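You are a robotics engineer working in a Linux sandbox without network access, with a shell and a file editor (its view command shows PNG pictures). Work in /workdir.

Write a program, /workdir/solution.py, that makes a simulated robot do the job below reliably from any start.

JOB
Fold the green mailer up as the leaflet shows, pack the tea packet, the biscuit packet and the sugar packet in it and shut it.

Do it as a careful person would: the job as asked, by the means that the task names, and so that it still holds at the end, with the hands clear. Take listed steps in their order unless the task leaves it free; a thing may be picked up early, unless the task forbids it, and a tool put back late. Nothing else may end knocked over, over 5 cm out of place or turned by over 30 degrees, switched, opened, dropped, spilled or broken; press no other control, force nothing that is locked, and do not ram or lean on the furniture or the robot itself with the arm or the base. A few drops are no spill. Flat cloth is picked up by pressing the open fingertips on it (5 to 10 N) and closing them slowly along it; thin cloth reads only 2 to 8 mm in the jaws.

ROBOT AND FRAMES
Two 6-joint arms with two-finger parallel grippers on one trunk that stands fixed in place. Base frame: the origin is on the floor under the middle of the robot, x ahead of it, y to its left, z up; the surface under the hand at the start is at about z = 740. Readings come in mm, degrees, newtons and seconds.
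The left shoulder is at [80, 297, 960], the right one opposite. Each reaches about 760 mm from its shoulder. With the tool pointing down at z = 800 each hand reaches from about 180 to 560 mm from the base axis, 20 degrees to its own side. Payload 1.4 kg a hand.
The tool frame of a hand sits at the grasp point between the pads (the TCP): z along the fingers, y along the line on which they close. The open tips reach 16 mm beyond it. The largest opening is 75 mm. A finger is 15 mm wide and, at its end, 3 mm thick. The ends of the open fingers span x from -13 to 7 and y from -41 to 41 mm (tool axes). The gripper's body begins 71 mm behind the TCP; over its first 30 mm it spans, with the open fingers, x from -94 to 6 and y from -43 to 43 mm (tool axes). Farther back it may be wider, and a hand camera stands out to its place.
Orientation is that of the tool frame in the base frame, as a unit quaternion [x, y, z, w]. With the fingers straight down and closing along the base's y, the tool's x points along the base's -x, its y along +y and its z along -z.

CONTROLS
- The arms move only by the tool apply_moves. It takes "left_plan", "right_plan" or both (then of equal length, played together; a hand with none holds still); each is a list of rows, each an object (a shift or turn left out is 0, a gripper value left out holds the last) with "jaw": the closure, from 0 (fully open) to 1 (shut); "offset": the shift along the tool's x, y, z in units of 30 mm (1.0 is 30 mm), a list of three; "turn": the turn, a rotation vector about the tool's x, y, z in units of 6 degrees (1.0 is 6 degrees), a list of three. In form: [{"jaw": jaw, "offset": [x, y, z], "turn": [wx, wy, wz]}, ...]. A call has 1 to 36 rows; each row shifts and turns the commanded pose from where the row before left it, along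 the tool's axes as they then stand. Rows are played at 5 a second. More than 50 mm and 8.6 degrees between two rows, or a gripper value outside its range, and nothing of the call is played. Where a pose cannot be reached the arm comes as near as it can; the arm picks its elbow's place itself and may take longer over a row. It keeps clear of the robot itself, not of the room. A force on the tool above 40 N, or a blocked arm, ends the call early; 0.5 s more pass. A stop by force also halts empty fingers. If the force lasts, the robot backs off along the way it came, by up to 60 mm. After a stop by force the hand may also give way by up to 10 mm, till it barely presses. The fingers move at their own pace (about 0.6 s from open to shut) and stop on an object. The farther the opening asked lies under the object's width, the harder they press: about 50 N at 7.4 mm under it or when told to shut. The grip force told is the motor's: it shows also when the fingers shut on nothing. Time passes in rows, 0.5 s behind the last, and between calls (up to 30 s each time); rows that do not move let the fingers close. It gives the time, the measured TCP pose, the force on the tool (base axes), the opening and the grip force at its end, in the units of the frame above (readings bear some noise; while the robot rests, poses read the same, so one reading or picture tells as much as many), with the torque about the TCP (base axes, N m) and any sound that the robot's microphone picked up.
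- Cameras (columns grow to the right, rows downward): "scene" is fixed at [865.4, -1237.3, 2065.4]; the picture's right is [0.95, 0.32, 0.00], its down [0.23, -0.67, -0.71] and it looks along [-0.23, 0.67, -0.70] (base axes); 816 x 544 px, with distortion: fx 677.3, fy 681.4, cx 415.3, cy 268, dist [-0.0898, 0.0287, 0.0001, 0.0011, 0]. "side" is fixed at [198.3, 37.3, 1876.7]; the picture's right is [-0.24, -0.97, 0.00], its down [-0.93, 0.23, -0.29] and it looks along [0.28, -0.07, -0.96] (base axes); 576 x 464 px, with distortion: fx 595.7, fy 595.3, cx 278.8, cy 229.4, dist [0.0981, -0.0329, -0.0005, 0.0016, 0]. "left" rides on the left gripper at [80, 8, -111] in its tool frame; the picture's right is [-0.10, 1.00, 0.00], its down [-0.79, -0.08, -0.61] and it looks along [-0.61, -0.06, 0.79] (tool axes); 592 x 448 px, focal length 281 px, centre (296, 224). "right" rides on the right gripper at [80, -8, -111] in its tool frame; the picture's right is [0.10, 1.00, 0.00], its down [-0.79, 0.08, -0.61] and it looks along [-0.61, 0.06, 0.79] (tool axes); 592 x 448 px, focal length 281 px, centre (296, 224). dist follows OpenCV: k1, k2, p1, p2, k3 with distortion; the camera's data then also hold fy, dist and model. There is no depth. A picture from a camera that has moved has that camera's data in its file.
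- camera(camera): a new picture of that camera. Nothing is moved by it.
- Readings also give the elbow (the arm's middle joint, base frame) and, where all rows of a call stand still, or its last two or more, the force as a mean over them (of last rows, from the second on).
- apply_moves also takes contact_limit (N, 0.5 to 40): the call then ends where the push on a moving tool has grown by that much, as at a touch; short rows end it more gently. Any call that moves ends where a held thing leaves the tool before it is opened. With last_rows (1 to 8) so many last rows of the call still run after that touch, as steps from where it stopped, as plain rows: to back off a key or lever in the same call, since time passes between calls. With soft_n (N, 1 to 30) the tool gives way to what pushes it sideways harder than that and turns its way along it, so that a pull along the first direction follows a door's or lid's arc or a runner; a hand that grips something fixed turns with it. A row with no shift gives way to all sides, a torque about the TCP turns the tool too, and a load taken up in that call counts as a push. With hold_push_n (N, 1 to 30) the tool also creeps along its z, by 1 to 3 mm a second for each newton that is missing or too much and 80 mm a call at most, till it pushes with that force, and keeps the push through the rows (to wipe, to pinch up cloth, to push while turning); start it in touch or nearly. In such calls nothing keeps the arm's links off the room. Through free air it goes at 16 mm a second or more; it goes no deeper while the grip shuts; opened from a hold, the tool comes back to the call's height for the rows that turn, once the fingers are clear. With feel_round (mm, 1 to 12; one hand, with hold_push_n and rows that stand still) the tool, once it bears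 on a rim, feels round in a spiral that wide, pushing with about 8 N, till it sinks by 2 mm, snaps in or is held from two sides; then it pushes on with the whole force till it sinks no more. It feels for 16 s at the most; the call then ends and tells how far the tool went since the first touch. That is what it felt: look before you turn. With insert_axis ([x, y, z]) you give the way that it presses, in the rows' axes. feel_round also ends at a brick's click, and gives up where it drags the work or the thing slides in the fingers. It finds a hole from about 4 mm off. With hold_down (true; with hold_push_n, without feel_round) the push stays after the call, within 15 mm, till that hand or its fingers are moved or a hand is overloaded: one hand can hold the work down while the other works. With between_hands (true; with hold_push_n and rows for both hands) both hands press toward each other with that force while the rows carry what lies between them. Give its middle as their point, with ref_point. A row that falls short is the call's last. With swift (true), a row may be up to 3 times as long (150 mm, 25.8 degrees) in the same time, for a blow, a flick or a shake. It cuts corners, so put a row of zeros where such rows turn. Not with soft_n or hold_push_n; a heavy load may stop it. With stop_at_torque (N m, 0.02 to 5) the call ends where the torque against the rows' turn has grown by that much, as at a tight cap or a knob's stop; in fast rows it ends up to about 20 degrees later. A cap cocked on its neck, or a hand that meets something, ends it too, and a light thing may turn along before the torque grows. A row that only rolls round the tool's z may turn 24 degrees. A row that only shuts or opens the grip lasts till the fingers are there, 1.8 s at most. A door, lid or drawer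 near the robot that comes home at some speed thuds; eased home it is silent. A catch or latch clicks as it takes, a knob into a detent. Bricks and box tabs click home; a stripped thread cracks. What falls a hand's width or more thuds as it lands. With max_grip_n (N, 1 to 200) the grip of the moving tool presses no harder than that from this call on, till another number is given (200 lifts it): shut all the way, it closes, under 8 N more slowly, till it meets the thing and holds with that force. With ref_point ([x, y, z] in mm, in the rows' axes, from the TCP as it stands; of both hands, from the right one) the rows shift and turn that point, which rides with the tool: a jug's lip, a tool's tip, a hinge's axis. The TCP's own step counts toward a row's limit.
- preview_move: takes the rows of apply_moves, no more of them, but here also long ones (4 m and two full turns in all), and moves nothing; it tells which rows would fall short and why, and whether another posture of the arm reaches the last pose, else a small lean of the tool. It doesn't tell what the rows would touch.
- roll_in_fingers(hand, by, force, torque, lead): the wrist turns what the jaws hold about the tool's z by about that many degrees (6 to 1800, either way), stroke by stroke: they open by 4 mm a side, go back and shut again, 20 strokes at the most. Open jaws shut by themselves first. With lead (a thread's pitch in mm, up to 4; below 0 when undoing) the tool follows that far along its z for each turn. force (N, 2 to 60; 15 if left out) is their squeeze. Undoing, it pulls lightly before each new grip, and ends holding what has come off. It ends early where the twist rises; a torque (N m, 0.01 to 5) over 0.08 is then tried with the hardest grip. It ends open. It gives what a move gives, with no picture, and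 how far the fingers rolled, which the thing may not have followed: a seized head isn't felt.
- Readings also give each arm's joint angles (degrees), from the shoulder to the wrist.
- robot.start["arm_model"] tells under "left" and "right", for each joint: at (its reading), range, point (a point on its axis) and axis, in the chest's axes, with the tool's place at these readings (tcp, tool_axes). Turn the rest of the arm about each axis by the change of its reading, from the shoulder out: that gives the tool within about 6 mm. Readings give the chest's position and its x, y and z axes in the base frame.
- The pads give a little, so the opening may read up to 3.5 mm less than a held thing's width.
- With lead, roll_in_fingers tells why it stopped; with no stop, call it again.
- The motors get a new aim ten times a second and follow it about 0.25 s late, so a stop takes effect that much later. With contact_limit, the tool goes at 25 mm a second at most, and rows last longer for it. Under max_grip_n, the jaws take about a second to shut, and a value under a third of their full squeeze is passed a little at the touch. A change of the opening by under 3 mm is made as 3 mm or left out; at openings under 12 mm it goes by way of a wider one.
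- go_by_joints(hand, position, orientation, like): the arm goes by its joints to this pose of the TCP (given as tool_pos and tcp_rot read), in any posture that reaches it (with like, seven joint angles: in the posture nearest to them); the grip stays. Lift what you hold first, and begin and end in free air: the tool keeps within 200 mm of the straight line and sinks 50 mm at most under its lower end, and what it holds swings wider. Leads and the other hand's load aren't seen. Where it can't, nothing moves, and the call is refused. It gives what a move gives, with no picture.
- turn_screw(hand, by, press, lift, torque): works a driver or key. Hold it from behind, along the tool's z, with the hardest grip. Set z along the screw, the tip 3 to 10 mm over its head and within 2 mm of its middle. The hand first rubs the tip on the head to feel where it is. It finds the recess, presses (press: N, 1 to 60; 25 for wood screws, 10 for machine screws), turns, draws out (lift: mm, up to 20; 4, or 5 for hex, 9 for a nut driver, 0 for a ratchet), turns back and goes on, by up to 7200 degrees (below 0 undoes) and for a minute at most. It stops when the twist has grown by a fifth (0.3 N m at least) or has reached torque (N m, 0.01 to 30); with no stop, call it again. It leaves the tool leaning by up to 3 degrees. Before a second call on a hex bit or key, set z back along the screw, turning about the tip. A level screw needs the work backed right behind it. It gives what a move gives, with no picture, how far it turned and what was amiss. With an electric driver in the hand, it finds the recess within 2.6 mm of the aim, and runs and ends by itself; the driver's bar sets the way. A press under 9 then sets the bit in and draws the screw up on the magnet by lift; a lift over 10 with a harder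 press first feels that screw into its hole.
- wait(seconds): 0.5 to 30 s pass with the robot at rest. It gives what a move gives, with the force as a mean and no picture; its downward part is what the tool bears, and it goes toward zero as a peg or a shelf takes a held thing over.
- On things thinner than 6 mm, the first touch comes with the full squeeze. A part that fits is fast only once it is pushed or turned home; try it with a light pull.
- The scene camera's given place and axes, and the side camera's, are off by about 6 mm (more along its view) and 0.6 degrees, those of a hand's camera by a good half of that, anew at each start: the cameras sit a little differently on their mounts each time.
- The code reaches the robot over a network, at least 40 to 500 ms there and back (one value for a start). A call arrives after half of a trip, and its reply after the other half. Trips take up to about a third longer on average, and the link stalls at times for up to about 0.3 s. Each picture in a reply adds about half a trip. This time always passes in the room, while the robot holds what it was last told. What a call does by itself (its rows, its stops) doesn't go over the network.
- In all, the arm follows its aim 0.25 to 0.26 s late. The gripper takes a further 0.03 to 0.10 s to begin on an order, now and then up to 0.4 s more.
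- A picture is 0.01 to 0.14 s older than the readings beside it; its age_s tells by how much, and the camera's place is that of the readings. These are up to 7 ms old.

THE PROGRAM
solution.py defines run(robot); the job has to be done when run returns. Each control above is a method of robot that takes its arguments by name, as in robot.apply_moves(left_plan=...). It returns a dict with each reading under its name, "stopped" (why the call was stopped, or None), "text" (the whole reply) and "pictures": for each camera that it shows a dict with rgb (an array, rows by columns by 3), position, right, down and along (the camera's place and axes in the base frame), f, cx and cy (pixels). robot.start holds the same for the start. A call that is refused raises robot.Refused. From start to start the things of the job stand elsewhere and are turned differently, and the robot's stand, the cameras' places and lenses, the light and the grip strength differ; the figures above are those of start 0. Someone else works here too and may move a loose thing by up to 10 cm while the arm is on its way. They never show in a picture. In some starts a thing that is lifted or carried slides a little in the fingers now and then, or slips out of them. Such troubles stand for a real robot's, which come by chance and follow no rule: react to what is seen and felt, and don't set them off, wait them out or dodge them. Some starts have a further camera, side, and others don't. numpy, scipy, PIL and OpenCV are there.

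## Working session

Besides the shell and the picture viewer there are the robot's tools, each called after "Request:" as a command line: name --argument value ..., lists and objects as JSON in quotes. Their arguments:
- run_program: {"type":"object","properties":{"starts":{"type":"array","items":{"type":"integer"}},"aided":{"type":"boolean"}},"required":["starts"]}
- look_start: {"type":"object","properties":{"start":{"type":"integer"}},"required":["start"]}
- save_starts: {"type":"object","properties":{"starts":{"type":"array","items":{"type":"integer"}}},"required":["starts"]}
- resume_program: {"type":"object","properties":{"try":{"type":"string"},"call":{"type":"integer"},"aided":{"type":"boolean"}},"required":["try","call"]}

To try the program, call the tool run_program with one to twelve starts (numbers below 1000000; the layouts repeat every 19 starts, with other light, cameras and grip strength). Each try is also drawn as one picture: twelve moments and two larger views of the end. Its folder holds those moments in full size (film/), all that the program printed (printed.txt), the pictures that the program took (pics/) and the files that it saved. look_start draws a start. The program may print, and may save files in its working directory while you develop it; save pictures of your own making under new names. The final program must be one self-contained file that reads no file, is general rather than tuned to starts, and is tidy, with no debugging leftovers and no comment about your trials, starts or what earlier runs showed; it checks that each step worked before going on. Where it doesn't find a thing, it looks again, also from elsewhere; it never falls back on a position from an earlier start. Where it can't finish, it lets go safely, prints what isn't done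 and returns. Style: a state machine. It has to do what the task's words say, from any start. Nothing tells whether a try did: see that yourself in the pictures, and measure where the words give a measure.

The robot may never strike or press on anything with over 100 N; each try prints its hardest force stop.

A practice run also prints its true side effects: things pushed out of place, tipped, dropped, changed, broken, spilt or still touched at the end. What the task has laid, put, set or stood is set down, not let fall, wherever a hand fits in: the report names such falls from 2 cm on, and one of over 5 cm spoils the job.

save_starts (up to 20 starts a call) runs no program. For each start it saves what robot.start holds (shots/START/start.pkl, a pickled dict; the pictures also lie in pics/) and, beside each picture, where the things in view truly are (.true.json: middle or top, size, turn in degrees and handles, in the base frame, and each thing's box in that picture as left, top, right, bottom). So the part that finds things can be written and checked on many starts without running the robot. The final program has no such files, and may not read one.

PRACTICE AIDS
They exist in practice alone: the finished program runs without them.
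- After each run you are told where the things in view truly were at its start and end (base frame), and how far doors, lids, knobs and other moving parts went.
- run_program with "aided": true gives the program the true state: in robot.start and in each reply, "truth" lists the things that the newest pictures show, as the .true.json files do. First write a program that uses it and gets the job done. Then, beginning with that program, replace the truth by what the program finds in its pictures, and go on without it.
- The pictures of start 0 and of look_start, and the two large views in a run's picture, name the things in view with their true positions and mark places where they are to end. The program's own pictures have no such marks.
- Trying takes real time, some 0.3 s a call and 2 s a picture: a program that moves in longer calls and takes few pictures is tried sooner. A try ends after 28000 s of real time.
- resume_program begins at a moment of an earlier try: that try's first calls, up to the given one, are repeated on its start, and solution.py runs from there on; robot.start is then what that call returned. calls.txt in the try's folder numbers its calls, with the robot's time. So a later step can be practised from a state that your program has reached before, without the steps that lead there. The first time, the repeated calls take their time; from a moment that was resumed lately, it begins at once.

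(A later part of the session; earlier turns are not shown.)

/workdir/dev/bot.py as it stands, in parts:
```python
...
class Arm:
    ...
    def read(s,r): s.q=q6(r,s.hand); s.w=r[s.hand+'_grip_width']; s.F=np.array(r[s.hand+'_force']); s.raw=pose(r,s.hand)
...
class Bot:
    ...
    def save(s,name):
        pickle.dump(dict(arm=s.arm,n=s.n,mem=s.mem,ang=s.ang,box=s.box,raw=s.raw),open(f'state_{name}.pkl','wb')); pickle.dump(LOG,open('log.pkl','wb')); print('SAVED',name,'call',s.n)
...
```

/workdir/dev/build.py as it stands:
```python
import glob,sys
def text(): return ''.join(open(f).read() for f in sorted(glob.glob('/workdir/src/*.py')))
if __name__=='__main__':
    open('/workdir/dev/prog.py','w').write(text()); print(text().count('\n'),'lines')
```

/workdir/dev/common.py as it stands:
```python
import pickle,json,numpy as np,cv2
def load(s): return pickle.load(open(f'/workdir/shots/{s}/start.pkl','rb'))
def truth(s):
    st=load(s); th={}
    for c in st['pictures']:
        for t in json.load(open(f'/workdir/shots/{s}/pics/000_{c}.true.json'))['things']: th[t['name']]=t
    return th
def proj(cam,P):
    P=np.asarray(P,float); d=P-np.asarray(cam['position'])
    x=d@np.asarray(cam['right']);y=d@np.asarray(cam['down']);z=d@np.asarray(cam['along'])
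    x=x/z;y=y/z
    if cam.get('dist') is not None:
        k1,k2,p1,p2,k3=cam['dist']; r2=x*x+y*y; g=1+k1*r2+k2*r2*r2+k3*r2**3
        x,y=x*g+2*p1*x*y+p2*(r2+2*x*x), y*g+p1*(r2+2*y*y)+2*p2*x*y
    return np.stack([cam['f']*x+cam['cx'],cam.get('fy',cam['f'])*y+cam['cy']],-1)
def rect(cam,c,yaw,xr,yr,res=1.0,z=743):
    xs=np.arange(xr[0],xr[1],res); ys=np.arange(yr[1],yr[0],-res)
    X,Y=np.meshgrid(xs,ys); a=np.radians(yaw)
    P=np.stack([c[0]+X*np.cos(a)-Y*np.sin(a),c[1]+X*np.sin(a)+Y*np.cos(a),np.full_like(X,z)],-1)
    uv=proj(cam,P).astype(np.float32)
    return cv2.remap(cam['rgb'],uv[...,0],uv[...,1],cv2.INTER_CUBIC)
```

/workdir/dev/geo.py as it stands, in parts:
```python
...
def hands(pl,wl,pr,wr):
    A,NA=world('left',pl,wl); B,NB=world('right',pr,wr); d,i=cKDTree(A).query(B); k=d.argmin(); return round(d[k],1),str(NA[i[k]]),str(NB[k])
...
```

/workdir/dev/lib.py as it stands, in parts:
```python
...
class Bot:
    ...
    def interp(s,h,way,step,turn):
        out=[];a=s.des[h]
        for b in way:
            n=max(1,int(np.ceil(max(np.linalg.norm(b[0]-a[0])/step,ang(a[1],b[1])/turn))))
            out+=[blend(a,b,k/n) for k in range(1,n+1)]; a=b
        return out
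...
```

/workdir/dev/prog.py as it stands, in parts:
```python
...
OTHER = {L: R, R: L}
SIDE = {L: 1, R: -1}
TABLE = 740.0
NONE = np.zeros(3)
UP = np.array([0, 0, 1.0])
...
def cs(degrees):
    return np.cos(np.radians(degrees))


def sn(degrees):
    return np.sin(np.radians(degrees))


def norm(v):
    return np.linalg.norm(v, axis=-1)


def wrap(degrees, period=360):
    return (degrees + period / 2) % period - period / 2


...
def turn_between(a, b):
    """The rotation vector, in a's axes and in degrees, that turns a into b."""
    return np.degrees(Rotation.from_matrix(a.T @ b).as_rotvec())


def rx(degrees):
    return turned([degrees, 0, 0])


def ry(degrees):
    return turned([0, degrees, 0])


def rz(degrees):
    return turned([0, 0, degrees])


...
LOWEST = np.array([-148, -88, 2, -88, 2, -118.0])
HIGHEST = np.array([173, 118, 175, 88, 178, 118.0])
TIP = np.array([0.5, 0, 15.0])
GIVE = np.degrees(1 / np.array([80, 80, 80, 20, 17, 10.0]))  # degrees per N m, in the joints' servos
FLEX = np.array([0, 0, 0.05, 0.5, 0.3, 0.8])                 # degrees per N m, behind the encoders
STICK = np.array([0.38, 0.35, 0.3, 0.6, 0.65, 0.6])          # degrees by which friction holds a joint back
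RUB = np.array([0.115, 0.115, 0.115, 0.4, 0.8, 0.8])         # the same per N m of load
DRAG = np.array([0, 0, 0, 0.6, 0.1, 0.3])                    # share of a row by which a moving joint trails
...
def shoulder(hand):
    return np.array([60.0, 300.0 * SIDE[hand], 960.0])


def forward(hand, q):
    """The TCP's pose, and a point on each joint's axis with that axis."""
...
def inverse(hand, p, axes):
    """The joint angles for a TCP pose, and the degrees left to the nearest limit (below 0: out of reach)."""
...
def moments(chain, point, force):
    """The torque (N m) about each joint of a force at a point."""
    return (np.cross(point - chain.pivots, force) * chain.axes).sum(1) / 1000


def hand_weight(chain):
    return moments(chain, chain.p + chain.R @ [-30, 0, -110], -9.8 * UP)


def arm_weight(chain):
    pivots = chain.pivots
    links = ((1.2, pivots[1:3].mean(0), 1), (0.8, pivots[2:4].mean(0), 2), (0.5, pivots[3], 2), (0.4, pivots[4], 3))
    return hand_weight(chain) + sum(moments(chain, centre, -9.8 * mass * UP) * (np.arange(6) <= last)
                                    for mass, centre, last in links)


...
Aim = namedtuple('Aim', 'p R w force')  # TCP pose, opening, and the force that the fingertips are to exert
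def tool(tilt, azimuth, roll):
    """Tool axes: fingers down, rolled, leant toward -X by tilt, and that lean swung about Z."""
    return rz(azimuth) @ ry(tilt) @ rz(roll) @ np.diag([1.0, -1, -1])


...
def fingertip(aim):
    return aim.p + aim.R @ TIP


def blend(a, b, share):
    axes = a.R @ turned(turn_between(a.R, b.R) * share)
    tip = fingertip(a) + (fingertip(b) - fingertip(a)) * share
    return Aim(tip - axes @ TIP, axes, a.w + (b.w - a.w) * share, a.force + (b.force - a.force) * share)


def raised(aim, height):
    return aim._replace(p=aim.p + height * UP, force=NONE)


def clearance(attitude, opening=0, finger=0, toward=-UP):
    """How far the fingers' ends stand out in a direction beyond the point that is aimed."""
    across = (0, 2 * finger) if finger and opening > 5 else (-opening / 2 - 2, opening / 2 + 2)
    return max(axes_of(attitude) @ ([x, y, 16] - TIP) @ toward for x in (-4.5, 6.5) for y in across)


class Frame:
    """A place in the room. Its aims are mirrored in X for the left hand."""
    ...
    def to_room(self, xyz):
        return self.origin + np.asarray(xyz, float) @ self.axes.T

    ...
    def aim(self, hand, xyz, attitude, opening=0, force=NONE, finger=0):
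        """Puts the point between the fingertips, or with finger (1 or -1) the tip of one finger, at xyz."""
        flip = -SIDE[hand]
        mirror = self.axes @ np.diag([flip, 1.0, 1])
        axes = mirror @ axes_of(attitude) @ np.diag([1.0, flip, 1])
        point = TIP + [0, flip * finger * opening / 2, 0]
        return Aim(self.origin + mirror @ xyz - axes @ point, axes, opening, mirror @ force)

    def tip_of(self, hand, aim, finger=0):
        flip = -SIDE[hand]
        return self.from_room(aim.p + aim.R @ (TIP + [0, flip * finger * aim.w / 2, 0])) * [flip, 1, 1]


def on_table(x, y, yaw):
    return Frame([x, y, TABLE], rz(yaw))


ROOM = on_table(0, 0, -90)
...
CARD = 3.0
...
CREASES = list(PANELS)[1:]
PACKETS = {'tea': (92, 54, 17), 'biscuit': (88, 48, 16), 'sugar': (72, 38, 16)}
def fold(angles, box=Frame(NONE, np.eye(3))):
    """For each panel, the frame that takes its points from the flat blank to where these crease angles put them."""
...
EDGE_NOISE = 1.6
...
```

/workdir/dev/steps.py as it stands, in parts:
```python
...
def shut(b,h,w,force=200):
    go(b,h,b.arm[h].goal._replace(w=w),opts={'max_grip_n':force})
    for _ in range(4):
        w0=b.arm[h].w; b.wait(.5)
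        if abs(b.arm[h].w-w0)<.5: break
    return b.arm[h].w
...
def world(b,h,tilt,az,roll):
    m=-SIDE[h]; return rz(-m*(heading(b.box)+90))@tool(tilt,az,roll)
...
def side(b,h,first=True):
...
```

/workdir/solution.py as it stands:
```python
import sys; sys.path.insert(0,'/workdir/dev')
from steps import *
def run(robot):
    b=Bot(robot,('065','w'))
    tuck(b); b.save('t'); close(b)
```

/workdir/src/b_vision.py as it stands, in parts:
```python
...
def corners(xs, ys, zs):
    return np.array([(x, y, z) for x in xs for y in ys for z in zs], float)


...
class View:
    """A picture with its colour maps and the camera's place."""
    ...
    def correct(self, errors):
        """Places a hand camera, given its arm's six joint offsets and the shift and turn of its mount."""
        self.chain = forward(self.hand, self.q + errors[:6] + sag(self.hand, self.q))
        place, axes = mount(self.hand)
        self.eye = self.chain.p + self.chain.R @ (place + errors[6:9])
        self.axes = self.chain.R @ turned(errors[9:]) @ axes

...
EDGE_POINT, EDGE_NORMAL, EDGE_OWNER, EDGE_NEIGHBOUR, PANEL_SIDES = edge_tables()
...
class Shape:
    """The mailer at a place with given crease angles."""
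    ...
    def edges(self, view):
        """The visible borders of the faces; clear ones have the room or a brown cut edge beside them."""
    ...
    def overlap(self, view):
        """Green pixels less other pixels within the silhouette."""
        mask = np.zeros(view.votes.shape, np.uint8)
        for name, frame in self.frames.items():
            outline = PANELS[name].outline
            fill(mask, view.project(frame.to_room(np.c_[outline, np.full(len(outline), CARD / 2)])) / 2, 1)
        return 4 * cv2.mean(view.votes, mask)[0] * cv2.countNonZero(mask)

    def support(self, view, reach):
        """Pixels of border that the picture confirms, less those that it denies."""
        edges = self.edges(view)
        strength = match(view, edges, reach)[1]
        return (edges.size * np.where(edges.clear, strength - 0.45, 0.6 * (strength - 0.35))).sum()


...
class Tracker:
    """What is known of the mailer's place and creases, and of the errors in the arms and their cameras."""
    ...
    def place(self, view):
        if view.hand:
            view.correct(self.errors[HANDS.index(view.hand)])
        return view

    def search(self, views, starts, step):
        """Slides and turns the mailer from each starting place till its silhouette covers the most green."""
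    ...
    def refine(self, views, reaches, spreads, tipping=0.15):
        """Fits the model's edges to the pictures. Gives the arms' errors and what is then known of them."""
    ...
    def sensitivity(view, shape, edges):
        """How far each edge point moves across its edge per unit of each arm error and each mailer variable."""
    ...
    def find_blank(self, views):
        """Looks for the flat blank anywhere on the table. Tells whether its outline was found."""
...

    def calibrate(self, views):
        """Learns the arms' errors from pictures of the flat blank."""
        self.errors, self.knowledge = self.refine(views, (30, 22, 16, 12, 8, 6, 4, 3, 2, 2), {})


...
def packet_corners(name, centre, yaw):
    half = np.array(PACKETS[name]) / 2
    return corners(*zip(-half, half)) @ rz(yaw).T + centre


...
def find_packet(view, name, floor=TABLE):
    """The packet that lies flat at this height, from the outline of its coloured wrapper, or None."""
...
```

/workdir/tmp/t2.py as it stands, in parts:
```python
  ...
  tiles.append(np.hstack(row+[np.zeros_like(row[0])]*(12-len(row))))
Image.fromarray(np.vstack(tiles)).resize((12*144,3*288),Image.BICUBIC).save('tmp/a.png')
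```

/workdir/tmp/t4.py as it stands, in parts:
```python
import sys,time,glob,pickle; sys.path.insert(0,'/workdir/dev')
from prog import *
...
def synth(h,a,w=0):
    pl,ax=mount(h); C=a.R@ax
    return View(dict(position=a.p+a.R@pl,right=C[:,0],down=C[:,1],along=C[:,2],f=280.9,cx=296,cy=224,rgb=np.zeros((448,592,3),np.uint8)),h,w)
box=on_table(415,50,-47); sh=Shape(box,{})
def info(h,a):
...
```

```bash
cd /workdir; for r in 059 060 061; do cat runs/${r}_start12/solution.py | tail -n +3; sed -E 's/ e\[[^]]*\]//g; s/ at\[[^]]*\]//g; s/ F\[[^]]*\]//g' runs/${r}_start12/printed.txt | cut -c1-170| head -40; done
```

```text
def run(robot):
    b=Bot(robot,('046','earsl'))
    side(b,L); shut(b,L,30); rise(b,L,130); print(b.ang); b.save('sl')
185 straddle r w44 | [399.0, 8.0, 741.0] -90.0 0 
2.4
189 tilt r w2 | [401.0, 3.0, 760.0] -91.0 9 front=92 outerR=8 back=82
191 under l w0 | [401.0, 2.0, 760.0] -91.0 9 outerL=2
193 lower r w2 | [400.0, 5.0, 742.0] -91.0 0 front=90 innerL=7 topL=8 outerL=13
194 sweep l w64 194 sweep r w2 | [400.0, 5.0, 742.0] -91.0 0 innerL=8 topL=9 outerL=37
195 sweep l w64 195 sweep r w2 | [400.0, 5.0, 742.0] -91.0 0 innerL=6 topL=6 fearL=89 outerL=88 back=77 bearL=89
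196 sweep l w64 196 sweep r w2 | [400.0, 5.0, 741.0] -91.0 0 innerL=13 topL=43 outerL=90 bearL=92
201 let go r w36 | [400.0, 1.0, 741.0] -91.0 0 innerL=11
   settle r [-1.3 -0.3 -1.7]
   settle r [4.1 0.8 1.9]
206 on ear r w60 | [400.0, 0.0, 742.0] -90.0 0 innerL=10 bearL=90
207 draw r w60 | [402.0, -1.0, 741.0] -89.0 0 bearR=74 wingL=-3
SAVED hl call 208
209 sweep l w64 209 sweep r w60 | [402.0, -1.0, 741.0] -89.0 0 innerL=12 topL=55
210 sweep l w64 210 sweep r w60 | [402.0, -1.0, 741.0] -89.0 0 topL=65 wingL=-1
211 sweep l w64 211 sweep r w60 | [402.0, -1.0, 741.0] -89.0 0 innerL=34 topL=68
212 sweep l w64 212 sweep r w60 | [402.0, -1.0, 741.0] -89.0 0 innerL=50 topL=70
213 sweep l w64 213 sweep r w60 | [402.0, -1.0, 741.0] -89.0 0 innerL=61 topL=71 outerL=90 back=91
214 sweep l w56 214 sweep r w60 | [402.0, -1.0, 741.0] -89.0 0 innerL=69 topL=73
216 in l w30 | [402.0, -3.0, 741.0] -89.0 0 innerL=82 topL=80 outerL=89
9.2
SAVED pinl call 219
8.9
222 down 8 l w9 | [402.0, -6.0, 741.0] -91.0 0 innerL=110 topL=70 outerL=90
69.6
223 down 14 l w9 | [402.0, -6.0, 741.0] -91.0 0 
69.7
224 down 20 l w9 | [402.0, -6.0, 741.0] -91.0 0 
69.7
225 down 26 l w9 | [402.0, -6.0, 741.0] -91.0 0 innerL=109 topL=71
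70.9
226 down 32 l w9 | [402.0, -6.0, 741.0] -91.0 0 innerL=106 topL=74
74.5
  ! heard: click, click
227 down 36 l w9 | [402.0, -6.0, 741.0] -91.0 0 innerL=100 topL=80
79.8
228 easy l w9 | [402.0, -6.0, 741.0] -91.0 0 
{'fearR': 85.1, 'front': 90.4, 'outerR': 0.1, 'innerL': 100.5, 'topR': 0.9, 'topL': 78.8, 'fearL': 89.5, 'innerR': 0.1, 'outerL': 89.7, 'bearR': 73.7, 'back': 91.0, 'bear
SAVED sl call 231
def run(robot):
    b=Bot(robot,('059','pinl')); b.pic('scene'); box=b.box; h=L
    A=lambda f,z,w=14,back=40,y=22:box.aim(h,(90,y,z),leaning(0,back),w,(0,.1*f,-f))
    print(shut(b,L,16)); b.angles()
    go(b,L,A(0,28,16),step=8,tag='lean')
    for z in (22,17,12,7): go(b,L,A(0,z,16),step=8,tag=f'z {z}',hold=1)
    go(b,L,A(5,12,16),tag='5N'); b.pic('right','palm')
    print(shut(b,L,0,2),b.r['left_grasp_force']); b.angles()
    for f in (8,12,16,20,25,30):
        go(b,h,[A(f,14,0),A(f,14,0,y=24),A(f,14,0,y=20),A(f,14,0)],tag=f'down {f}',hold=2); print(b.ang['topL'],b.r['left_grasp_force'])
        if 'click' in b.r['text']: break
15.9
| [401.0, -2.0, 741.0] -91.0 0 innerL=106 topL=68 outerL=90
223 lean l w16 | [413.0, -3.0, 744.0] -94.0 1 innerL=105 topL=69
224 z 22 l w16 | [413.0, -3.0, 741.0] -94.0 0 innerL=104 topL=71
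225 z 17 l w16 | [415.0, -4.0, 741.0] -95.0 0 
226 z 12 l w16 | [415.0, -5.0, 741.0] -95.0 0 topL=72
227 z 7 l w16 | [418.0, -9.0, 741.0] -96.0 0 innerL=103
228 5N l w16 | [418.0, -9.0, 741.0] -96.0 0 
15.4 2.7
| [418.0, -9.0, 742.0] -96.0 0 innerL=103
232 down 8 l w15 | [418.0, -9.0, 741.0] -96.0 0 
71.1 2.8
233 down 12 l w15 | [418.0, -9.0, 741.0] -96.0 0 
71.2 2.7
234 down 16 l w15 | [418.0, -9.0, 741.0] -96.0 0 
71.3 2.9
235 down 20 l w15 | [418.0, -9.0, 741.0] -96.0 0 
71.5 3.1
236 down 25 l w15 | [418.0, -9.0, 741.0] -96.0 0 
71.6 2.8
237 down 30 l w15 | [418.0, -9.0, 741.0] -96.0 0 
71.6 2.5
def run(robot):
    b=Bot(robot,('059','sl'))
    side(b,R,False); b.save('sr')
234 straddle l w40 | [402.0, -6.0, 741.0] -91.0 0 topL=79
8.9
237 tilt l w9 | [404.0, -4.0, 760.0] -91.0 11 topL=80 back=90
239 under r w0 | [404.0, -4.0, 760.0] -91.0 11 outerR=2
241 lower l w9 | [404.0, -6.0, 743.0] -91.0 1 outerR=13 topR=11 innerR=10 back=89
242 sweep r w64 242 sweep l w9 | [404.0, -6.0, 743.0] -91.0 1 outerR=36 innerR=9 back=86
243 sweep r w64 243 sweep l w9 | [404.0, -6.0, 742.0] -91.0 0 fearR=89 outerR=87 topR=6 innerR=6 bearR=89
244 sweep r w64 244 sweep l w9 | [404.0, -6.0, 742.0] -91.0 0 outerR=90 topR=40 innerR=13 bearR=90
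245 sweep r w64 245 sweep l w9 | [404.0, -6.0, 741.0] -91.0 0 topR=70
246 sweep r w64 246 sweep l w9 | [404.0, -6.0, 741.0] -91.0 0 topR=99 innerR=11
247 sweep r w56 247 sweep l w9 | [404.0, -6.0, 741.0] -91.0 0 innerR=32
249 in r w30 | [404.0, -6.0, 741.0] -90.0 0 innerR=60
9.7
  ! heard: click, click
SAVED pinr call 258
9.2
261 down 20 r w9 | [403.0, -1.0, 741.0] -89.0 0 front=90 topR=84 topL=78 innerR=96
84.2
262 down 28 r w9 | [403.0, -1.0, 742.0] -89.0 0 topR=90 innerR=90
90.2
263 down 32 r w9 | [403.0, -1.0, 742.0] -89.0 0 
90.2
264 down 36 r w9 | [403.0, -1.0, 742.0] -89.0 0 
90.3
265 down 36 r w9 | [403.0, -1.0, 742.0] -89.0 0 
90.3
266 down 38 r w9 | [403.0, -1.0, 742.0] -89.0 0 
90.3
267 easy r w9 | [410.0, -1.0, 748.0] -89.0 2 
{'fearR': 89.5, 'front': 89.6, 'outerR': 89.6, 'innerL': 101.2, 'topR': 89.5, 'topL': 78.1, 'fearL': 89.5, 'innerR': 90.0, 'outerL': 89.7, 'bearR': 89.5, 'back': 85.7, 'b
SAVED sr call 270
```

```bash
cd /workdir; cat > tmp/t6.py <<'E'
exec(open('/workdir/tmp/t4.py').read().split("box=on_table")[0])
def both(**k): return {f'{h} {n.replace("_"," ")}':v for h in HANDS for n,v in k.items()}
up=dict(front=87,back=85,lid=-8); ears=both(front_ear=85,back_ear=76); built=dict(up,**both(front_ear=90,back_ear=90,outer=90,rim=90,inner=90))
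S=[(-47,{'right front ear':30},['right front ear']),(-50,{'right front ear':20,'back':53},['right front ear','back','lid']),(-50,{'back':87,'front':35},['front','back']),
 (-90,dict(up,**both(front_ear=-20,back_ear=-22)),['front','back']+list(ears)),(-90,dict(up,**ears),['front','back']+list(ears)),(-90,dict(up,**ears,**both(outer=50,rim=15,inner=8)),['back']+list(both(outer=0))),
 (-90,built,list(both(inner=0,outer=0))+['lid']),(-90,dict(built,**both(wing=95),tuck=52),['lid','tuck']+list(both(wing=0))),(-90,dict(built,**both(wing=95),tuck=90,lid=90),['lid'])]
SH=[Shape(on_table(405,30 if y>-60 else 10,y),a) for y,a,_ in S]
def ok(h,a):
    if inverse(h,a.p,a.R)[1]<12: return False
    W=geo.world(h,(a.p,a.R),0)[0][::7]
    return not(W[:,2].min()<900 or ((W[:,0]<165)&(W[:,2]<930)).any() or (W[:,0]>410).any() or (SIDE[h]*W[:,1]).min()<100)
def rate(A,show=False):
    V=[synth(h,A[h]) for h in HANDS]; [v.correct(np.zeros(12)) for v in V]; tot=0
    for sh,(y,a,want) in zip(SH,S):
        N=np.diag(np.r_[30,30,.4,.15,.15,10,[15]*16]**-2.)
        for v in V:
            e=sh.edges(v); B=Tracker.sensitivity(v,sh,e)[1]; N+=B.T@(B*np.where(e.clear,1,.1)[:,None])/EDGE_NOISE**2
        d=np.sqrt(np.diag(np.linalg.inv(N))); dd=d[[6+CREASES.index(n) for n in want]]; tot+=np.log(dd+.5).mean()+np.log(norm(d[:2])+d[5]*2+.5)
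        if show: print(d[[0,1,5]],dict(zip(want,dd.round(1).tolist())))
    return tot
rng=np.random.default_rng(0); C=[]; t0=time.time()
while time.time()-t0<45:
    xyz=(rng.integers(10,26)*10,rng.integers(22,40)*10,rng.integers(17,34)*10); o=(rng.integers(2,13)*5,rng.integers(-9,2)*10,rng.integers(-14,9)*10)
    A={h:ROOM.aim(h,xyz,o) for h in HANDS}
    if all(ok(h,A[h]) for h in HANDS): C.append((rate(A),tuple(map(int,xyz)),tuple(map(int,o)),inverse(R,A[R].p,A[R].R)[0].round()))
C.sort(key=lambda c:c[0]); print(len(C)); [print(c) for c in C[:12]]
rate({h:ROOM.aim(h,*C[0][1:3]) for h in HANDS},True)
E
python3 tmp/t6.py
```

```text
885
(np.float64(0.2939878636032635), (190, 320, 170), (25, -30, 60), array([ 22., -17., 134.,  42.,  75., -95.]))
(np.float64(0.6073773026684319), (190, 300, 170), (40, -20, 30), array([ 11., -22., 141.,  39.,  56., -82.]))
(np.float64(0.7956860640214378), (170, 340, 210), (30, -40, 70), array([ 26., -19., 129.,  42.,  78., -91.]))
(np.float64(0.8958100814555238), (200, 290, 170), (30, -20, 30), array([ 16., -21., 136.,  46.,  66., -80.]))
(np.float64(0.9538158090321596), (150, 380, 250), (55, -50, 80), array([ 27., -28., 143.,  11.,  79., -88.]))
(np.float64(0.9999562697531942), (190, 320, 200), (30, -40, -60), array([  7., -11., 125.,  44.,  70.,  21.]))
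(np.float64(1.04587295340055), (210, 290, 190), (15, -30, -90), array([  6.,  -7., 121.,  57.,  78.,  37.]))
(np.float64(1.1190075351107986), (230, 320, 230), (30, -70, -10), array([ 12., -20., 123.,  48.,  86.,   3.]))
(np.float64(1.12334335711911), (170, 360, 200), (45, -50, 80), array([ 25., -26., 146.,  16.,  80., -90.]))
(np.float64(1.1617660749034855), (200, 270, 200), (50, 10, -20), array([ -2.,  -0., 119.,  75.,  41., -88.]))
(np.float64(1.1891084374627305), (180, 320, 220), (30, -50, -40), array([ 14., -15., 122.,  45.,  77.,  17.]))
(np.float64(1.2242819678361863), (240, 260, 230), (10, -20, 40), array([ 22., -20., 120.,  74.,  83., -87.]))
[0.16 0.18 0.06] {'right front ear': 0.6}
[0.17 0.18 0.06] {'right front ear': 0.7, 'back': 0.3, 'lid': 0.8}
[0.17 0.17 0.06] {'front': 0.4, 'back': 0.3}
[0.14 0.25 0.05] {'front': 0.4, 'back': 0.3, 'left front ear': 0.5, 'left back ear': 1.0, 'right front ear': 0.5, 'right back ear': 0.6}
[0.14 0.24 0.05] {'front': 0.4, 'back': 0.3, 'left front ear': 1.2, 'left back ear': 0.6, 'right front ear': 1.3, 'right back ear': 0.7}
[0.18 0.22 0.06] {'back': 0.3, 'left outer': 0.6, 'right outer': 0.6}
[0.18 0.22 0.09] {'left inner': 14.3, 'left outer': 0.4, 'right inner': 14.3, 'right outer': 0.5, 'lid': 0.5}
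[0.18 0.25 0.08] {'lid': 0.4, 'tuck': 0.3, 'left wing': 0.7, 'right wing': 0.8}
[0.19 0.27 0.1 ] {'lid': 0.4}
```

```bash
cd /workdir; python3 - <<'E'
import sys; sys.path.insert(0,'/workdir/dev')
from common import *
from PIL import Image
names=set()
tiles=[]
for s in range(19):
    t=truth(s); names|={k for k in t if 'mailer' not in k}
    st=load(s); c=st['pictures']['side']
    im=rect(c,(450,0),-90,(-650,650),(-350,450),res=3.4,z=740).copy()
    for x in (200,400,590): im[int((900-x)/3.4),::3]=(255,0,0)
    for y in (-400,-115,0,430): im[::3,int((650-y)/3.4)]=(255,0,0)
    cv2.putText(im,str(s),(3,15),0,.6,(255,0,255),2); tiles.append(im)
print(names); tiles.append(tiles[0]*0)
Image.fromarray(np.vstack([np.hstack(tiles[i:i+5]) for i in range(0,20,5)])).save('tmp/a.png')
E
```

```text
{'tea packet', 'biscuit packet', 'sugar packet'}
```

View /workdir/tmp/a.png

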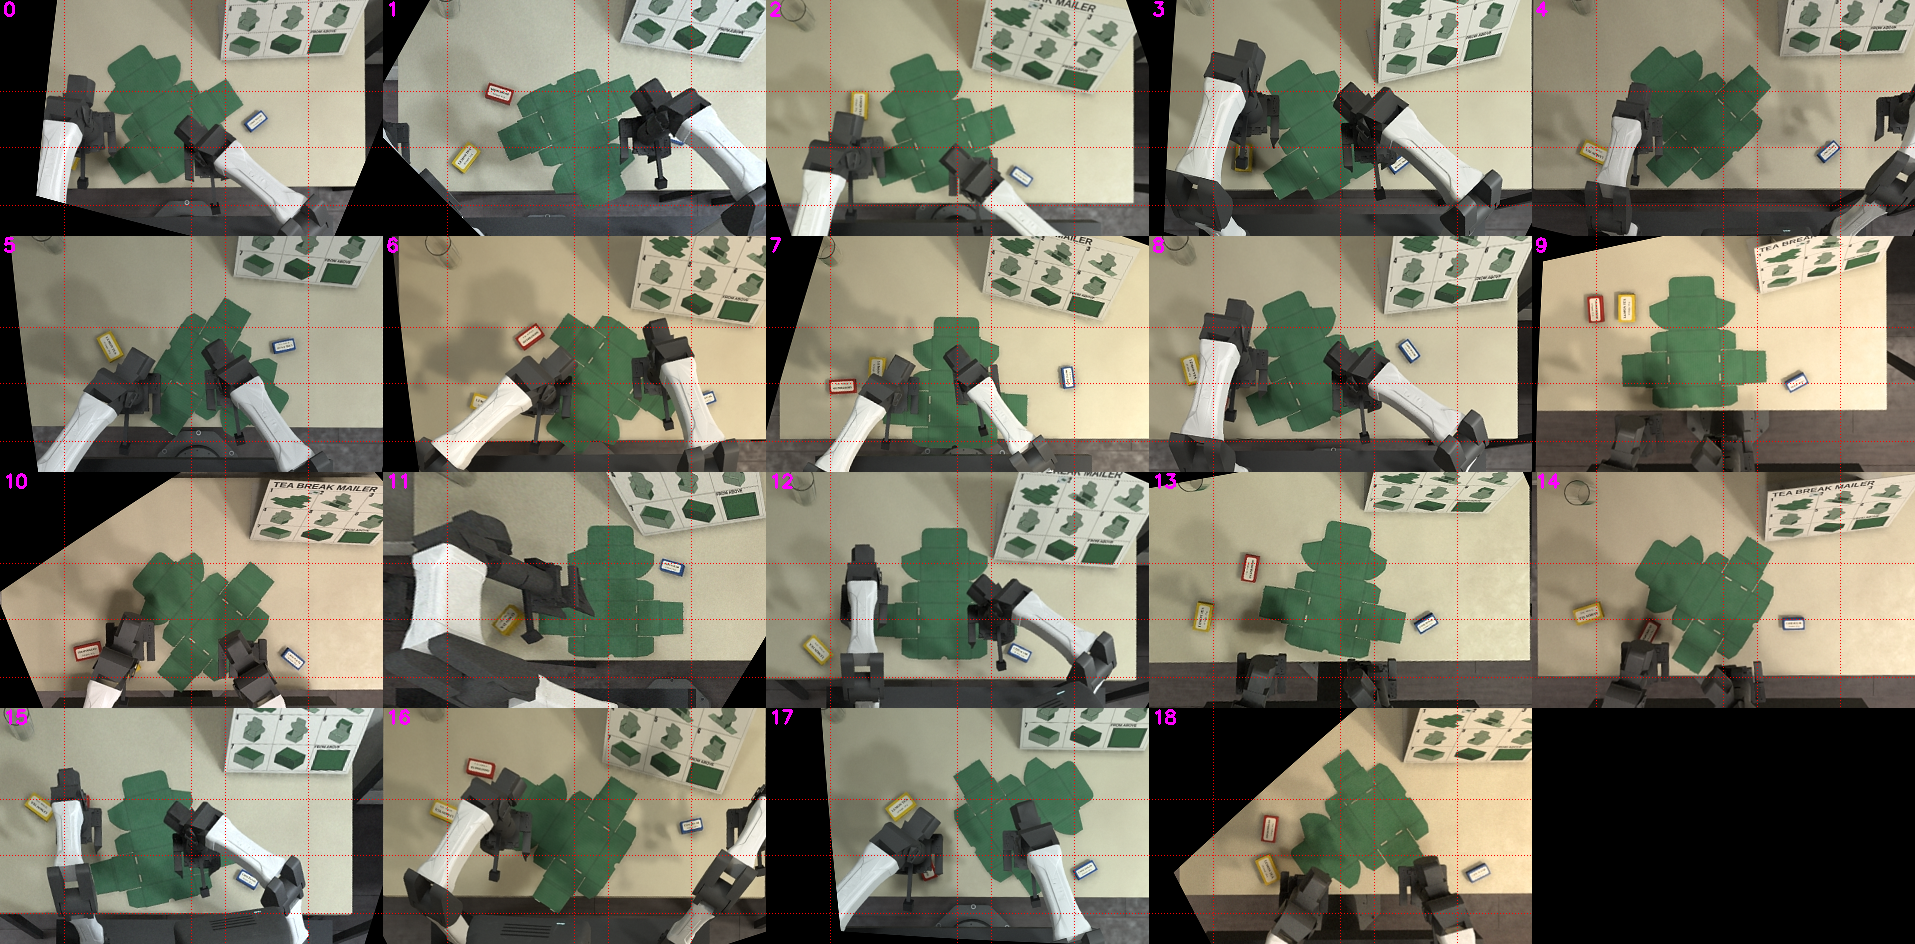

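```bash
cd /workdir; python3 - <<'E'
s=open('src/b_vision.py').read()
s=s.replace('''    def calibrate(self, views):''','''    def follow(self, views, choices):
        """Finds the mailer near where it was. Each of the choices lists angles that some creases may now have."""
        def score(angles):
            shape = Shape(self.box, {**self.angles, **angles})
            return sum(shape.support(view, 3) + 0.15 * shape.overlap(view) for view in views)

        spreads = {name: 5 if abs(angle) > 8 else 2 for name, angle in self.angles.items()}
        loose = {**spreads, **{name: 15 for options in choices for name in options[0]}}
        self.search(views, [self.box], 12)
        self.refine(views, (14, 10, 7, 5, 4), loose)
        for reaches in ((8, 6, 4, 3), (4, 3, 2, 2)):
            for options in choices:
                self.angles.update(max([{}] + options, key=score))
            self.refine(views, reaches, spreads)

    def calibrate(self, views):''')
open('src/b_vision.py','w').write(s)
E
cat > src/c_motion.py <<'E'


# ---------------------------------------------------------------- moving the arms

class Halt(Exception):
    """A motion ended early, or a check within a step failed."""


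class GiveUp(Exception):
    """The job cannot be finished."""


class Arm:
    """Turns true fingertip aims into commands, allowing for joint offsets, sag, softness and friction."""

    def __init__(self, hand, readings):
        self.hand = hand
        self.offset, self.lead = np.zeros(6), np.zeros(6)
        self.read(readings)
        self.sent = Aim(*self.reported, self.w, NONE)
        self.goal = self.here()

    def read(self, readings):
        self.q = np.delete(np.array(readings[f'{self.hand}_joint angles'], float), 2)
        self.w = readings[f'{self.hand}_grip_width']
        self.reported = (np.array(readings[f'{self.hand}_tool_pos'], float),
                         Rotation.from_quat(readings[f'{self.hand}_tcp_rot']).as_matrix())

    def here(self, force=NONE):
        chain = forward(self.hand, self.q)
        bend = FLEX * (hand_weight(chain) - moments(chain, fingertip(chain), force))
        return Aim(*forward(self.hand, self.q + self.offset + bend)[:2], self.w, force)

    def plan(self, aim):
        """The joint readings at which the fingertips are at the aim, and the torques that its force takes."""
        q = inverse(self.hand, aim.p, aim.R)[0]
        chain = forward(self.hand, q)
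        torque = moments(chain, fingertip(chain), aim.force)
        return q - self.offset + FLEX * (torque - hand_weight(chain)), torque

    def friction(self, q, torque, lead):
        weight = arm_weight(forward(self.hand, q))
        return lead * (STICK + RUB * np.abs(weight - torque)) + [0, 0.2 - 0.03 * weight[1], -0.1, 0, 0, 0]

    def commands(self, start, path):
        result = []
        last, load = self.plan(start)
        if not start.force.any():
            last = self.q
        for k, aim in enumerate(path):
            q, torque = self.plan(aim)
            change = q - last + 0.1 * GIVE * (torque - load)
            moves = np.abs(change) > 0.08
            self.lead = np.where(moves, np.sign(change), self.lead)
            rows = [q + GIVE * torque + DRAG * (q - last)]
            if k == 0:
                rows.insert(0, np.where(moves, last, q) + GIVE * load)
            if k == len(path) - 1:
                rows.append(q + GIVE * torque)
            extra = self.friction(q, torque, self.lead)
            result += [Aim(*forward(self.hand, np.clip(row + extra, LOWEST + 0.5, HIGHEST - 0.5))[:2], aim.w, aim.force)
                       for row in rows]
            last, load = np.where(moves, q, last), np.where(moves, torque, load)
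        return result

    def nudge(self):
        """A command that takes up what is left between the fingertips and their goal."""
        missing = self.plan(self.goal)[0] - self.q
        command = inverse(self.hand, self.sent.p, self.sent.R)[0]
        moves = np.abs(missing) > 0.12
        turns = moves & (np.sign(missing) != self.lead)
        full = np.abs(self.friction(self.q, 0, np.sign(missing)))
        reverse = self.q + missing + np.sign(missing) * np.clip(np.abs(command - self.q), 0.6 * full, full)
        self.lead = np.where(moves, np.sign(missing), self.lead)
        chain = forward(self.hand, np.where(turns, reverse, command + moves * missing))
        return self.sent._replace(p=chain.p, R=chain.R)


def between(a, b, step, turn):
    """Aims from a (left out) to b, at most step mm, turn degrees and 6 N apart."""
    count = int(np.ceil(max(norm(fingertip(b) - fingertip(a)) / step, norm(turn_between(a.R, b.R)) / turn,
                            norm(b.force - a.force) / 6, 1)))
    return [blend(a, b, (k + 1) / count) for k in range(count)]


def row(a, b):
    return {'offset': (a.R.T @ (b.p - a.p) / 30).tolist(), 'turn': (turn_between(a.R, b.R) / 6).tolist(),
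            'jaw': float(np.clip(1 - b.w / 75, 0, 1))}


class Body:
    """Both arms."""

    def __init__(self, robot):
        self.robot = robot
        self.arm = {hand: Arm(hand, robot.start) for hand in HANDS}
        self.clicks = 0

    def take(self, reply):
        self.clicks += reply['text'].count('click')
        for arm in self.arm.values():
            arm.read(reply)
        return reply

    def goal(self, hand):
        return self.arm[hand].goal

    def wait(self, seconds):
        self.take(self.robot.wait(seconds=seconds))

    def go(self, hand, way, **settings):
        self.move({hand: way}, **settings)

    def move(self, ways, step=25, turn=6, hold=0, again=1, **options):
        """Takes each hand through its aims. After a stop by force it goes on once more, then raises Halt."""
        paths, commands = {}, {}
        for hand, way in ways.items():
            arm = self.arm[hand]
            aims = [arm.goal] + ([way] if isinstance(way, Aim) else way)
            paths[hand] = [aim for a, b in zip(aims, aims[1:]) for aim in between(a, b, step, turn)]
            commands[hand] = arm.commands(arm.goal, paths[hand])
            arm.goal = aims[-1]
        why = self.play(commands, hold, options)
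        if not why:
            return
        held = {hand: self.goal(hand) for hand in HANDS if hand not in ways}
        self.regain(HANDS)
        if not again or not ('passed its limit' in why or 'left the tool' in why):
            raise Halt(why)
        if held:
            self.move(held, again=0)
        rest = {hand: path[np.argmin([norm(aim.p - self.goal(hand).p) for aim in path]):] for hand, path in paths.items()}
        self.move(rest, step, turn, hold, again - 1, **options)

    def play(self, commands, hold=0, options=None):
        """Sends commanded poses as rows. Gives the reason if they were cut short."""
        poses = {hand: [self.arm[hand].sent] for hand in commands}
        for k in range(max(map(len, commands.values())) + hold):
            pairs = {hand: (poses[hand][-1], aims[min(k, len(aims) - 1)]) for hand, aims in commands.items()}
            count = int(np.ceil(max(max(norm(b.p - a.p) / 48, norm(turn_between(a.R, b.R)) / 8.4, 1)
                                    for a, b in pairs.values())))
            for hand, (a, b) in pairs.items():
                poses[hand] += [blend(a, b, (i + 1) / count) for i in range(count)]
        for first in range(0, max(map(len, poses.values())) - 1, 36):
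            part = {hand: aims[first:first + 37] for hand, aims in poses.items()}
            plans = {f'{hand}_plan': list(map(row, aims, aims[1:])) for hand, aims in part.items()}
            reply = self.take(self.robot.apply_moves(**plans, **(options or {})))
            for hand, aims in part.items():
                self.arm[hand].sent = aims[-1]
            if reply['stopped'] or 'hand out of reach' in reply['text']:
                return reply['stopped'] or 'a pose was out of reach'
        return None

    def regain(self, hands):
        """After a stop the commanded pose is unknown: sets it anew to where each hand stands."""
        for hand in hands:
            arm = self.arm[hand]
            p, axes = arm.reported
            try:
                self.take(self.robot.go_by_joints(hand=hand, position=(p + 4 * UP).tolist(),
                                                  orientation=Rotation.from_matrix(axes).as_quat().tolist()))
                p = p + 4 * UP
            except self.robot.Refused:
                pass
            arm.sent = Aim(p, axes, arm.sent.w, NONE)
            arm.goal, arm.lead = arm.here()._replace(w=arm.sent.w), np.zeros(6)

    def miss(self, hand):
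        """From the fingertips' goal to where they are."""
        arm = self.arm[hand]
        return fingertip(arm.here(arm.goal.force)) - fingertip(arm.goal)

    def settle(self, hand, within=2.0):
        for _ in range(3):
            if not within < norm(self.miss(hand)) < 20:
                break
            if self.play({hand: [self.arm[hand].nudge()]}):
                self.regain(HANDS)
                raise Halt('a hand met something')

    def grip(self, hand, opening, force=200):
        """Sets the opening, waits for the fingers, and gives the opening that they reached."""
        self.go(hand, self.goal(hand)._replace(w=opening), max_grip_n=force)
        for _ in range(4):
            before = self.arm[hand].w
            self.wait(0.5)
            if abs(self.arm[hand].w - before) < 0.5:
                break
        return self.arm[hand].w

    def rise(self, hands, height=130):
        """Takes the force off and lifts the fingertips straight up to this height over the table."""
        goals = {hand: self.goal(hand) for hand in hands}
        self.move({hand: [raised(goal, 0), raised(goal, max(0, TABLE + height - fingertip(goal)[2]))]
                   for hand, goal in goals.items()}, step=40)

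    def fly(self, ways):
        self.move(ways, step=40, turn=8)

    def sweep(self, hand, ways, step=12, share=0.8):
        """Pushes along ways while the other hand, which holds the mailer, pushes against that."""
        other = OTHER[hand]
        hold = self.goal(other)
        for way in ways:
            count = max(1, int(sum(np.ceil(norm(b.p - a.p) / step) for a, b in zip([self.goal(hand)] + way, way))))
            forces = np.linspace(self.goal(other).force, hold.force * UP - share * way[-1].force * [1, 1, 0], count + 1)
            self.move({hand: way, other: [hold._replace(force=force) for force in forces[1:]]}, step=step)


# ---------------------------------------------------------------- looking

LOOK = (190, 320, 200), (30, -40, -60)
REST = (330, 290, 190), (15, 0, -60)
SURVEY = (((250, 340, 250), (10, -90, 0)), ((330, 430, 230), (25, -90, 0)), ((170, 340, 230), (25, -50, -50)))
CALIBRATION = (((210, 280, 200), (60, -20, -140)), ((160, 400, 90), (50, -90, -40)), ((70, 450, 120), (15, -40, -50)),
               ((140, 440, 120), (15, 10, 10)), ((170, 290, 120), (40, -40, 40)), ((240, 490, 150), (55, -30, 40)),
               ((60, 400, 90), (60, 10, 0)))


def either(name, low, high):
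    """The angles that a crease may have, as choices for the tracker."""
    return [{name: angle} for angle in range(low, high + 1, 4)]


class Job(Body):
    """The arms together with what is known of the things on the table."""

    def __init__(self, robot):
        super().__init__(robot)
        self.tracker = Tracker()
        self.packets = {}
        self.packed = []
        self.choices = None
        self.tries = {}

    @property
    def box(self):
        return on_table(*self.tracker.box.origin[:2], self.tracker.box.yaw)

    def angle(self, name):
        return self.tracker.angles[name]

    def attempt(self, what, limit):
        self.tries[what] = self.tries.get(what, 0) + 1
        if self.tries[what] > limit:
            raise GiveUp(f'could not {what}')

    def expect(self, angles=None, *choices):
        """Notes what the coming step should do to the creases, and what else it may do; a look follows the step."""
        self.tracker.angles.update(angles or {})
        self.choices = choices

    def view(self, camera):
        picture = self.robot.camera(camera=camera)['pictures'][camera]
        return self.tracker.place(View(picture, camera, self.arm[camera].w) if camera in HANDS else View(picture))

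    def views_from(self, pose, hands=HANDS):
        self.move({hand: ROOM.aim(hand, *pose) for hand in hands}, step=40, turn=8, hold=2)
        return [self.view(hand) for hand in hands]

    def calibrate(self, views):
        self.tracker.calibrate(views)
        for arm, errors in zip(self.arm.values(), self.tracker.errors):
            arm.offset = errors[:6]
            arm.goal = arm.here()._replace(w=arm.goal.w)

    def look(self):
        """Finds the mailer and its creases anew with both hand cameras."""
        self.rise(HANDS)
        for pose in (LOOK, SURVEY[2], SURVEY[0]):
            views = self.views_from(pose)
            self.tracker.follow(views, self.choices)
            if self.tracker.confirmed > 0.5:
                self.choices = None
                return views
        raise GiveUp('the mailer is not in a shape that can be recognised')
E
cat > src/d_packets.py <<'E'


# ---------------------------------------------------------------- handling packets

BULK = np.vstack([corners((-94, 6), (-52, 52), (-58,)), corners((60, 105), (-29, 29), (-95, -145))])  # body, camera
GRASP_TILT = 27


def leaning(tilt, back):
    """Tool axes that close along X, with the hand leaning back toward the robot and out to its own side."""
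    return rx(back) @ tool(tilt, 0, -90)


def ease(hand, aims):
    """The least room that these aims leave: degrees to a joint's limit, or mm to the table or the robot's trunk."""
    bulk = np.vstack([aim.p + BULK @ aim.R.T for aim in aims])
    return min(min(inverse(hand, aim.p, aim.R)[1] for aim in aims), bulk[:, 2].min() - TABLE - 15,
               np.maximum(bulk[:, 0] - 165, bulk[:, 2] - 890).min())


def drawn_back(aim, distance):
    return aim._replace(p=aim.p - distance * aim.R[:, 2], force=NONE)


def grasp_at(name, centre, yaw, tilt, lean=0):
    """The aim that straddles a packet across its width."""
    axes, opening = rz(yaw) @ rx(lean) @ ry(tilt) @ np.diag([1.0, -1, -1]), min(75, PACKETS[name][1] + 22)
    tip = np.array([*centre[:2], centre[2] - PACKETS[name][2] / 2 + 2 + clearance(axes, opening)])
    return Aim(tip - axes @ TIP, axes, opening, NONE)


def best_grasp(name, packet, tilts, leans=(0,)):
    """The room left by the easiest grasp, with its hand and aim."""
    options = []
    for hand in HANDS:
        for yaw, tilt, lean in corners((packet.yaw, packet.yaw + 180), tilts, leans):
            aim = grasp_at(name, packet.centre, yaw, tilt, lean)
            room = ease(hand, [aim, raised(aim, 60), drawn_back(aim, 100)])
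            options.append((min(room, 15) - 0.1 * abs(tilt) - 0.6 * abs(lean) + 0.02 * SIDE[hand] * packet.centre[1],
                            room, hand, aim))
    return max(options, key=lambda option: option[0])[1:]


def note_packets(job, views, names):
    """Notes where these packets lie on the table, each from the nearest camera that shows it."""
    for name in names:
        job.packets.pop(name, None)
        found = [(norm(packet.centre - view.eye) * (1 + packet.misfit), packet) for view in views
                 for packet in [find_packet(view, name)] if packet]
        if found:
            job.packets[name] = min(found, key=lambda pair: pair[0])[1]


def seek_packets(job, names):
    """Looks over the table for these packets, from one place after another."""
    job.rise(HANDS)
    for pose in SURVEY + CALIBRATION[:1]:
        note_packets(job, job.views_from(pose), names)
        names = [name for name in names if name not in job.packets]
        if not names:
            return
    note_packets(job, [job.view(camera) for camera in job.robot.start['pictures'] if camera not in HANDS], names)
    if any(name not in job.packets for name in names):
        raise GiveUp(f'cannot find the {names[0]} packet')


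def make_room(job, hand):
    job.rise([OTHER[hand]])
    job.fly({OTHER[hand]: ROOM.aim(OTHER[hand], *REST)})


def pick(job, name, tilts, leans=(0,)):
    """Takes a packet after a look from just above it. Gives the hand, or None if it has to be sought again."""
    for _ in range(3):
        packet = job.packets[name]
        room, hand, aim = best_grasp(name, packet, tilts, leans)
        if room < 2:
            return None
        make_room(job, hand)
        job.rise([hand])
        job.move({hand: [raised(drawn_back(aim, 100), 40), drawn_back(aim, 100)]}, step=40, turn=8, hold=2)
        note_packets(job, [job.view(hand)], [name])
        if name not in job.packets:
            return None
        if norm(job.packets[name].centre - packet.centre) < 25:
            break
    aim = best_grasp(name, job.packets[name], tilts, leans)[2]
    job.go(hand, [drawn_back(raised(aim, 25), 10), raised(aim, 25)])
    job.settle(hand)
    job.go(hand, aim, step=10, hold=1)
    if abs(job.grip(hand, 0, 20) - PACKETS[name][1]) < 6:
        return hand
    job.grip(hand, 75)
    job.packets.pop(name)
    return None


def holds(job, hand, name):
    return job.arm[hand].w > PACKETS[name][1] - 10


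def hook(job, name, spot):
    """Draws a packet that is too far away for a grasp toward a spot, with the shut fingertips behind it."""
    packet = job.packets.pop(name)
    hand = L if packet.centre[1] > 0 else R
    pull = np.array([*(spot - packet.centre[:2]), 0])
    way = pull / norm(pull)
    behind = packet.centre - way * (28 - ((packet_corners(name, NONE, packet.yaw)) @ way).min())
    out = behind - shoulder(hand)
    options = []
    for tilt, roll in corners((15, 30, 42), (0, -45, 45, -90, 90), (0,))[:, :2]:
        axes = tool(tilt, np.degrees(np.arctan2(-out[1], -out[0])), roll)
        start = Aim(np.array([*behind[:2], TABLE + 5 + clearance(axes)]) - axes @ TIP, axes, 0, NONE)
        aims = [raised(start, 60), start, start._replace(p=start.p + way * min(norm(pull) + 25, 130))]
        options.append((min(ease(hand, aims), 10) - 0.05 * tilt, aims))
    above, start, end = max(options, key=lambda option: option[0])[1]
    job.rise([hand])
    job.fly({hand: [raised(above, 50), above]})
    job.go(hand, [start, end], step=12)
    job.go(hand, [end._replace(p=end.p - 15 * way), raised(end._replace(p=end.p - 15 * way), 60)])


def parked(name, packet):
    """Whether a packet lies out of the way of the folding, and can be taken for packing."""
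    x, y = packet.centre[:2]
    clear = (y > 425 or y < -385) and x > 300
    return clear and best_grasp(name, packet, (GRASP_TILT,))[0] > 6


def parking_spot(job, name):
    """The nearest free spot beside the working area."""
    here = job.packets[name].centre
    others = [packet.centre[:2] for other, packet in job.packets.items() if other != name]
    blank = job.box.to_room(EDGE_POINT)[:, :2]
    spots = corners((370, 410, 450, 490), (450, 490, 530) if here[1] > 0 else (-410, -450), (0,))[:, :2]

    def merit(spot):
        gap = min([norm(blank - spot).min() + 30] + [norm((spot - other) * [0.85, 1]) for other in others])
        return min(gap, 100) - 0.03 * norm(spot - here[:2]) - 0.05 * abs(spot[1])

    return max(spots, key=merit)


def park(job, name):
    """Carries a packet low over the table to a free spot, lengthwise away from the robot."""
    spot = parking_spot(job, name)
    tilts, leans = range(-40, 41, 10), (0, -8, 8)
    if best_grasp(name, job.packets[name], tilts, leans)[0] < 4:
        return hook(job, name, spot)
    hand = pick(job, name, tilts, leans)
    if not hand:
        return None
    packet, grasp = job.packets.pop(name), job.goal(hand)
    ends = [grasp._replace(p=np.array([*spot, packet.centre[2]]) + rz(turn) @ (grasp.p - packet.centre),
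                           R=rz(turn) @ grasp.R)
            for turn in wrap(np.array([0, 180, 30, -30, 150, 210]) - packet.yaw)]
    end = max(ends, key=lambda aim: min(ease(hand, between(raised(grasp, 25), raised(aim, 25), 40, 15)), 8))
    job.move({hand: [raised(grasp, 26), raised(end, 26), raised(end, 10), end]}, step=30, turn=8, again=0)
    job.grip(hand, grasp.w or min(75, PACKETS[name][1] + 22))
    job.go(hand, [raised(job.goal(hand), 25), drawn_back(raised(job.goal(hand), 25), 90)], step=40, hold=2)
    return note_packets(job, [job.view(hand)], [name])


def pack(job, name):
    """Lays a packet on the middle of the floor, or on the packets that are there."""
    hand = pick(job, name, (GRASP_TILT,))
    if not hand:
        return
    job.packets.pop(name)
    box, level = job.box, CARD + sum(PACKETS[other][2] for other in job.packed)
    attitude, opening = leaning(0, GRASP_TILT), PACKETS[name][1] + 10

    def at(x, y, z, opening=0):
        return box.aim(hand, (x, y, z + 2 + clearance(attitude)), attitude, opening)

    job.move({hand: [raised(job.goal(hand), 20), at(300, 0, 30), at(190, -10, 92), at(60, -5, 92), at(0, 3, 90)]},
             step=30, turn=8, again=0)
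    job.settle(hand)
    job.view(hand)
    job.move({hand: [at(0, 3, level + 12), at(0, 3, level - 1)]}, step=9, hold=1, again=0)
    job.grip(hand, opening)
    job.go(hand, [at(0, 0, 100, opening), at(0, -25, 140, opening)], step=30, hold=2)
    job.view(hand)
    job.packed.append(name)
    job.go(hand, [at(60, -40, 140, opening), at(200, -70, 150, opening)], step=30)
E
cat > src/e_folding.py <<'E'


# ---------------------------------------------------------------- folding

FOLDED_ALONE = Frame(NONE, np.eye(3))


def on(panel, xyz, angles):
    """A point of a panel and the panel's axes, in the mailer's frame."""
    frame = fold(angles)[panel]
    return frame.to_room(xyz), frame.axes


def against(box, hand, panel, xy, angles, attitude, force, opening=0, finger=0, gap=0):
    """The aim at which the fingers push on a panel's outer face."""
    point, axes = on(panel, (*xy, 0), angles)
    inward = axes[:, 2]
    point = point - inward * (clearance(attitude, opening, finger, inward) + gap)
    return box.aim(hand, point, attitude, opening, force * inward, finger)


def in_room(box, hand, *attitude):
    """An attitude that is given for a mailer standing square to the robot, in this mailer's frame."""
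    return rz(SIDE[hand] * (box.yaw + 90)) @ tool(*attitude)


def press(job, hand, xy, attitude, force, above=40):
    """Holds the card down with the shut fingertips."""
    def at(height, push=0):
        return job.box.aim(hand, (*xy, CARD + clearance(attitude) + height), attitude, 0, -push * UP)

    job.fly({hand: at(above)})
    job.go(hand, [at(6), at(-2)], step=12)
    job.go(hand, at(0, force))


def touched(job, hand, finger=0):
    """Where a fingertip is, in the mailer's frame."""
    arm = job.arm[hand]
    return job.box.tip_of(hand, arm.here(arm.goal.force), finger)


def drag_blank(job, middle, turn, force=10):
    """Slides and turns the flat blank under the fingertips of both hands."""
    start = job.box.to_room([0, 40, 0])

    def at(hand, share, z, push=0):
        spin = turn * (share - 0.5)
        return Frame(start + (middle - start) * share, ROOM.axes).aim(
            hand, (105 * cs(spin), -105 * SIDE[hand] * sn(spin), z + 2), (30, -50, -45), 0, -push * UP)

    def stroke(hand):
        aims = [at(hand, share, CARD, force) for share in np.linspace(0, 1, 9)]
        return aims[:1] + [b._replace(force=b.force + 0.6 * force * (b.p - a.p) / max(norm(b.p - a.p), 1.2))
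                           for a, b in zip(aims, aims[1:])]

    job.fly({hand: at(hand, 0, 60) for hand in HANDS})
    job.move({hand: [at(hand, 0, 10), at(hand, 0, 1)] for hand in HANDS}, step=12)
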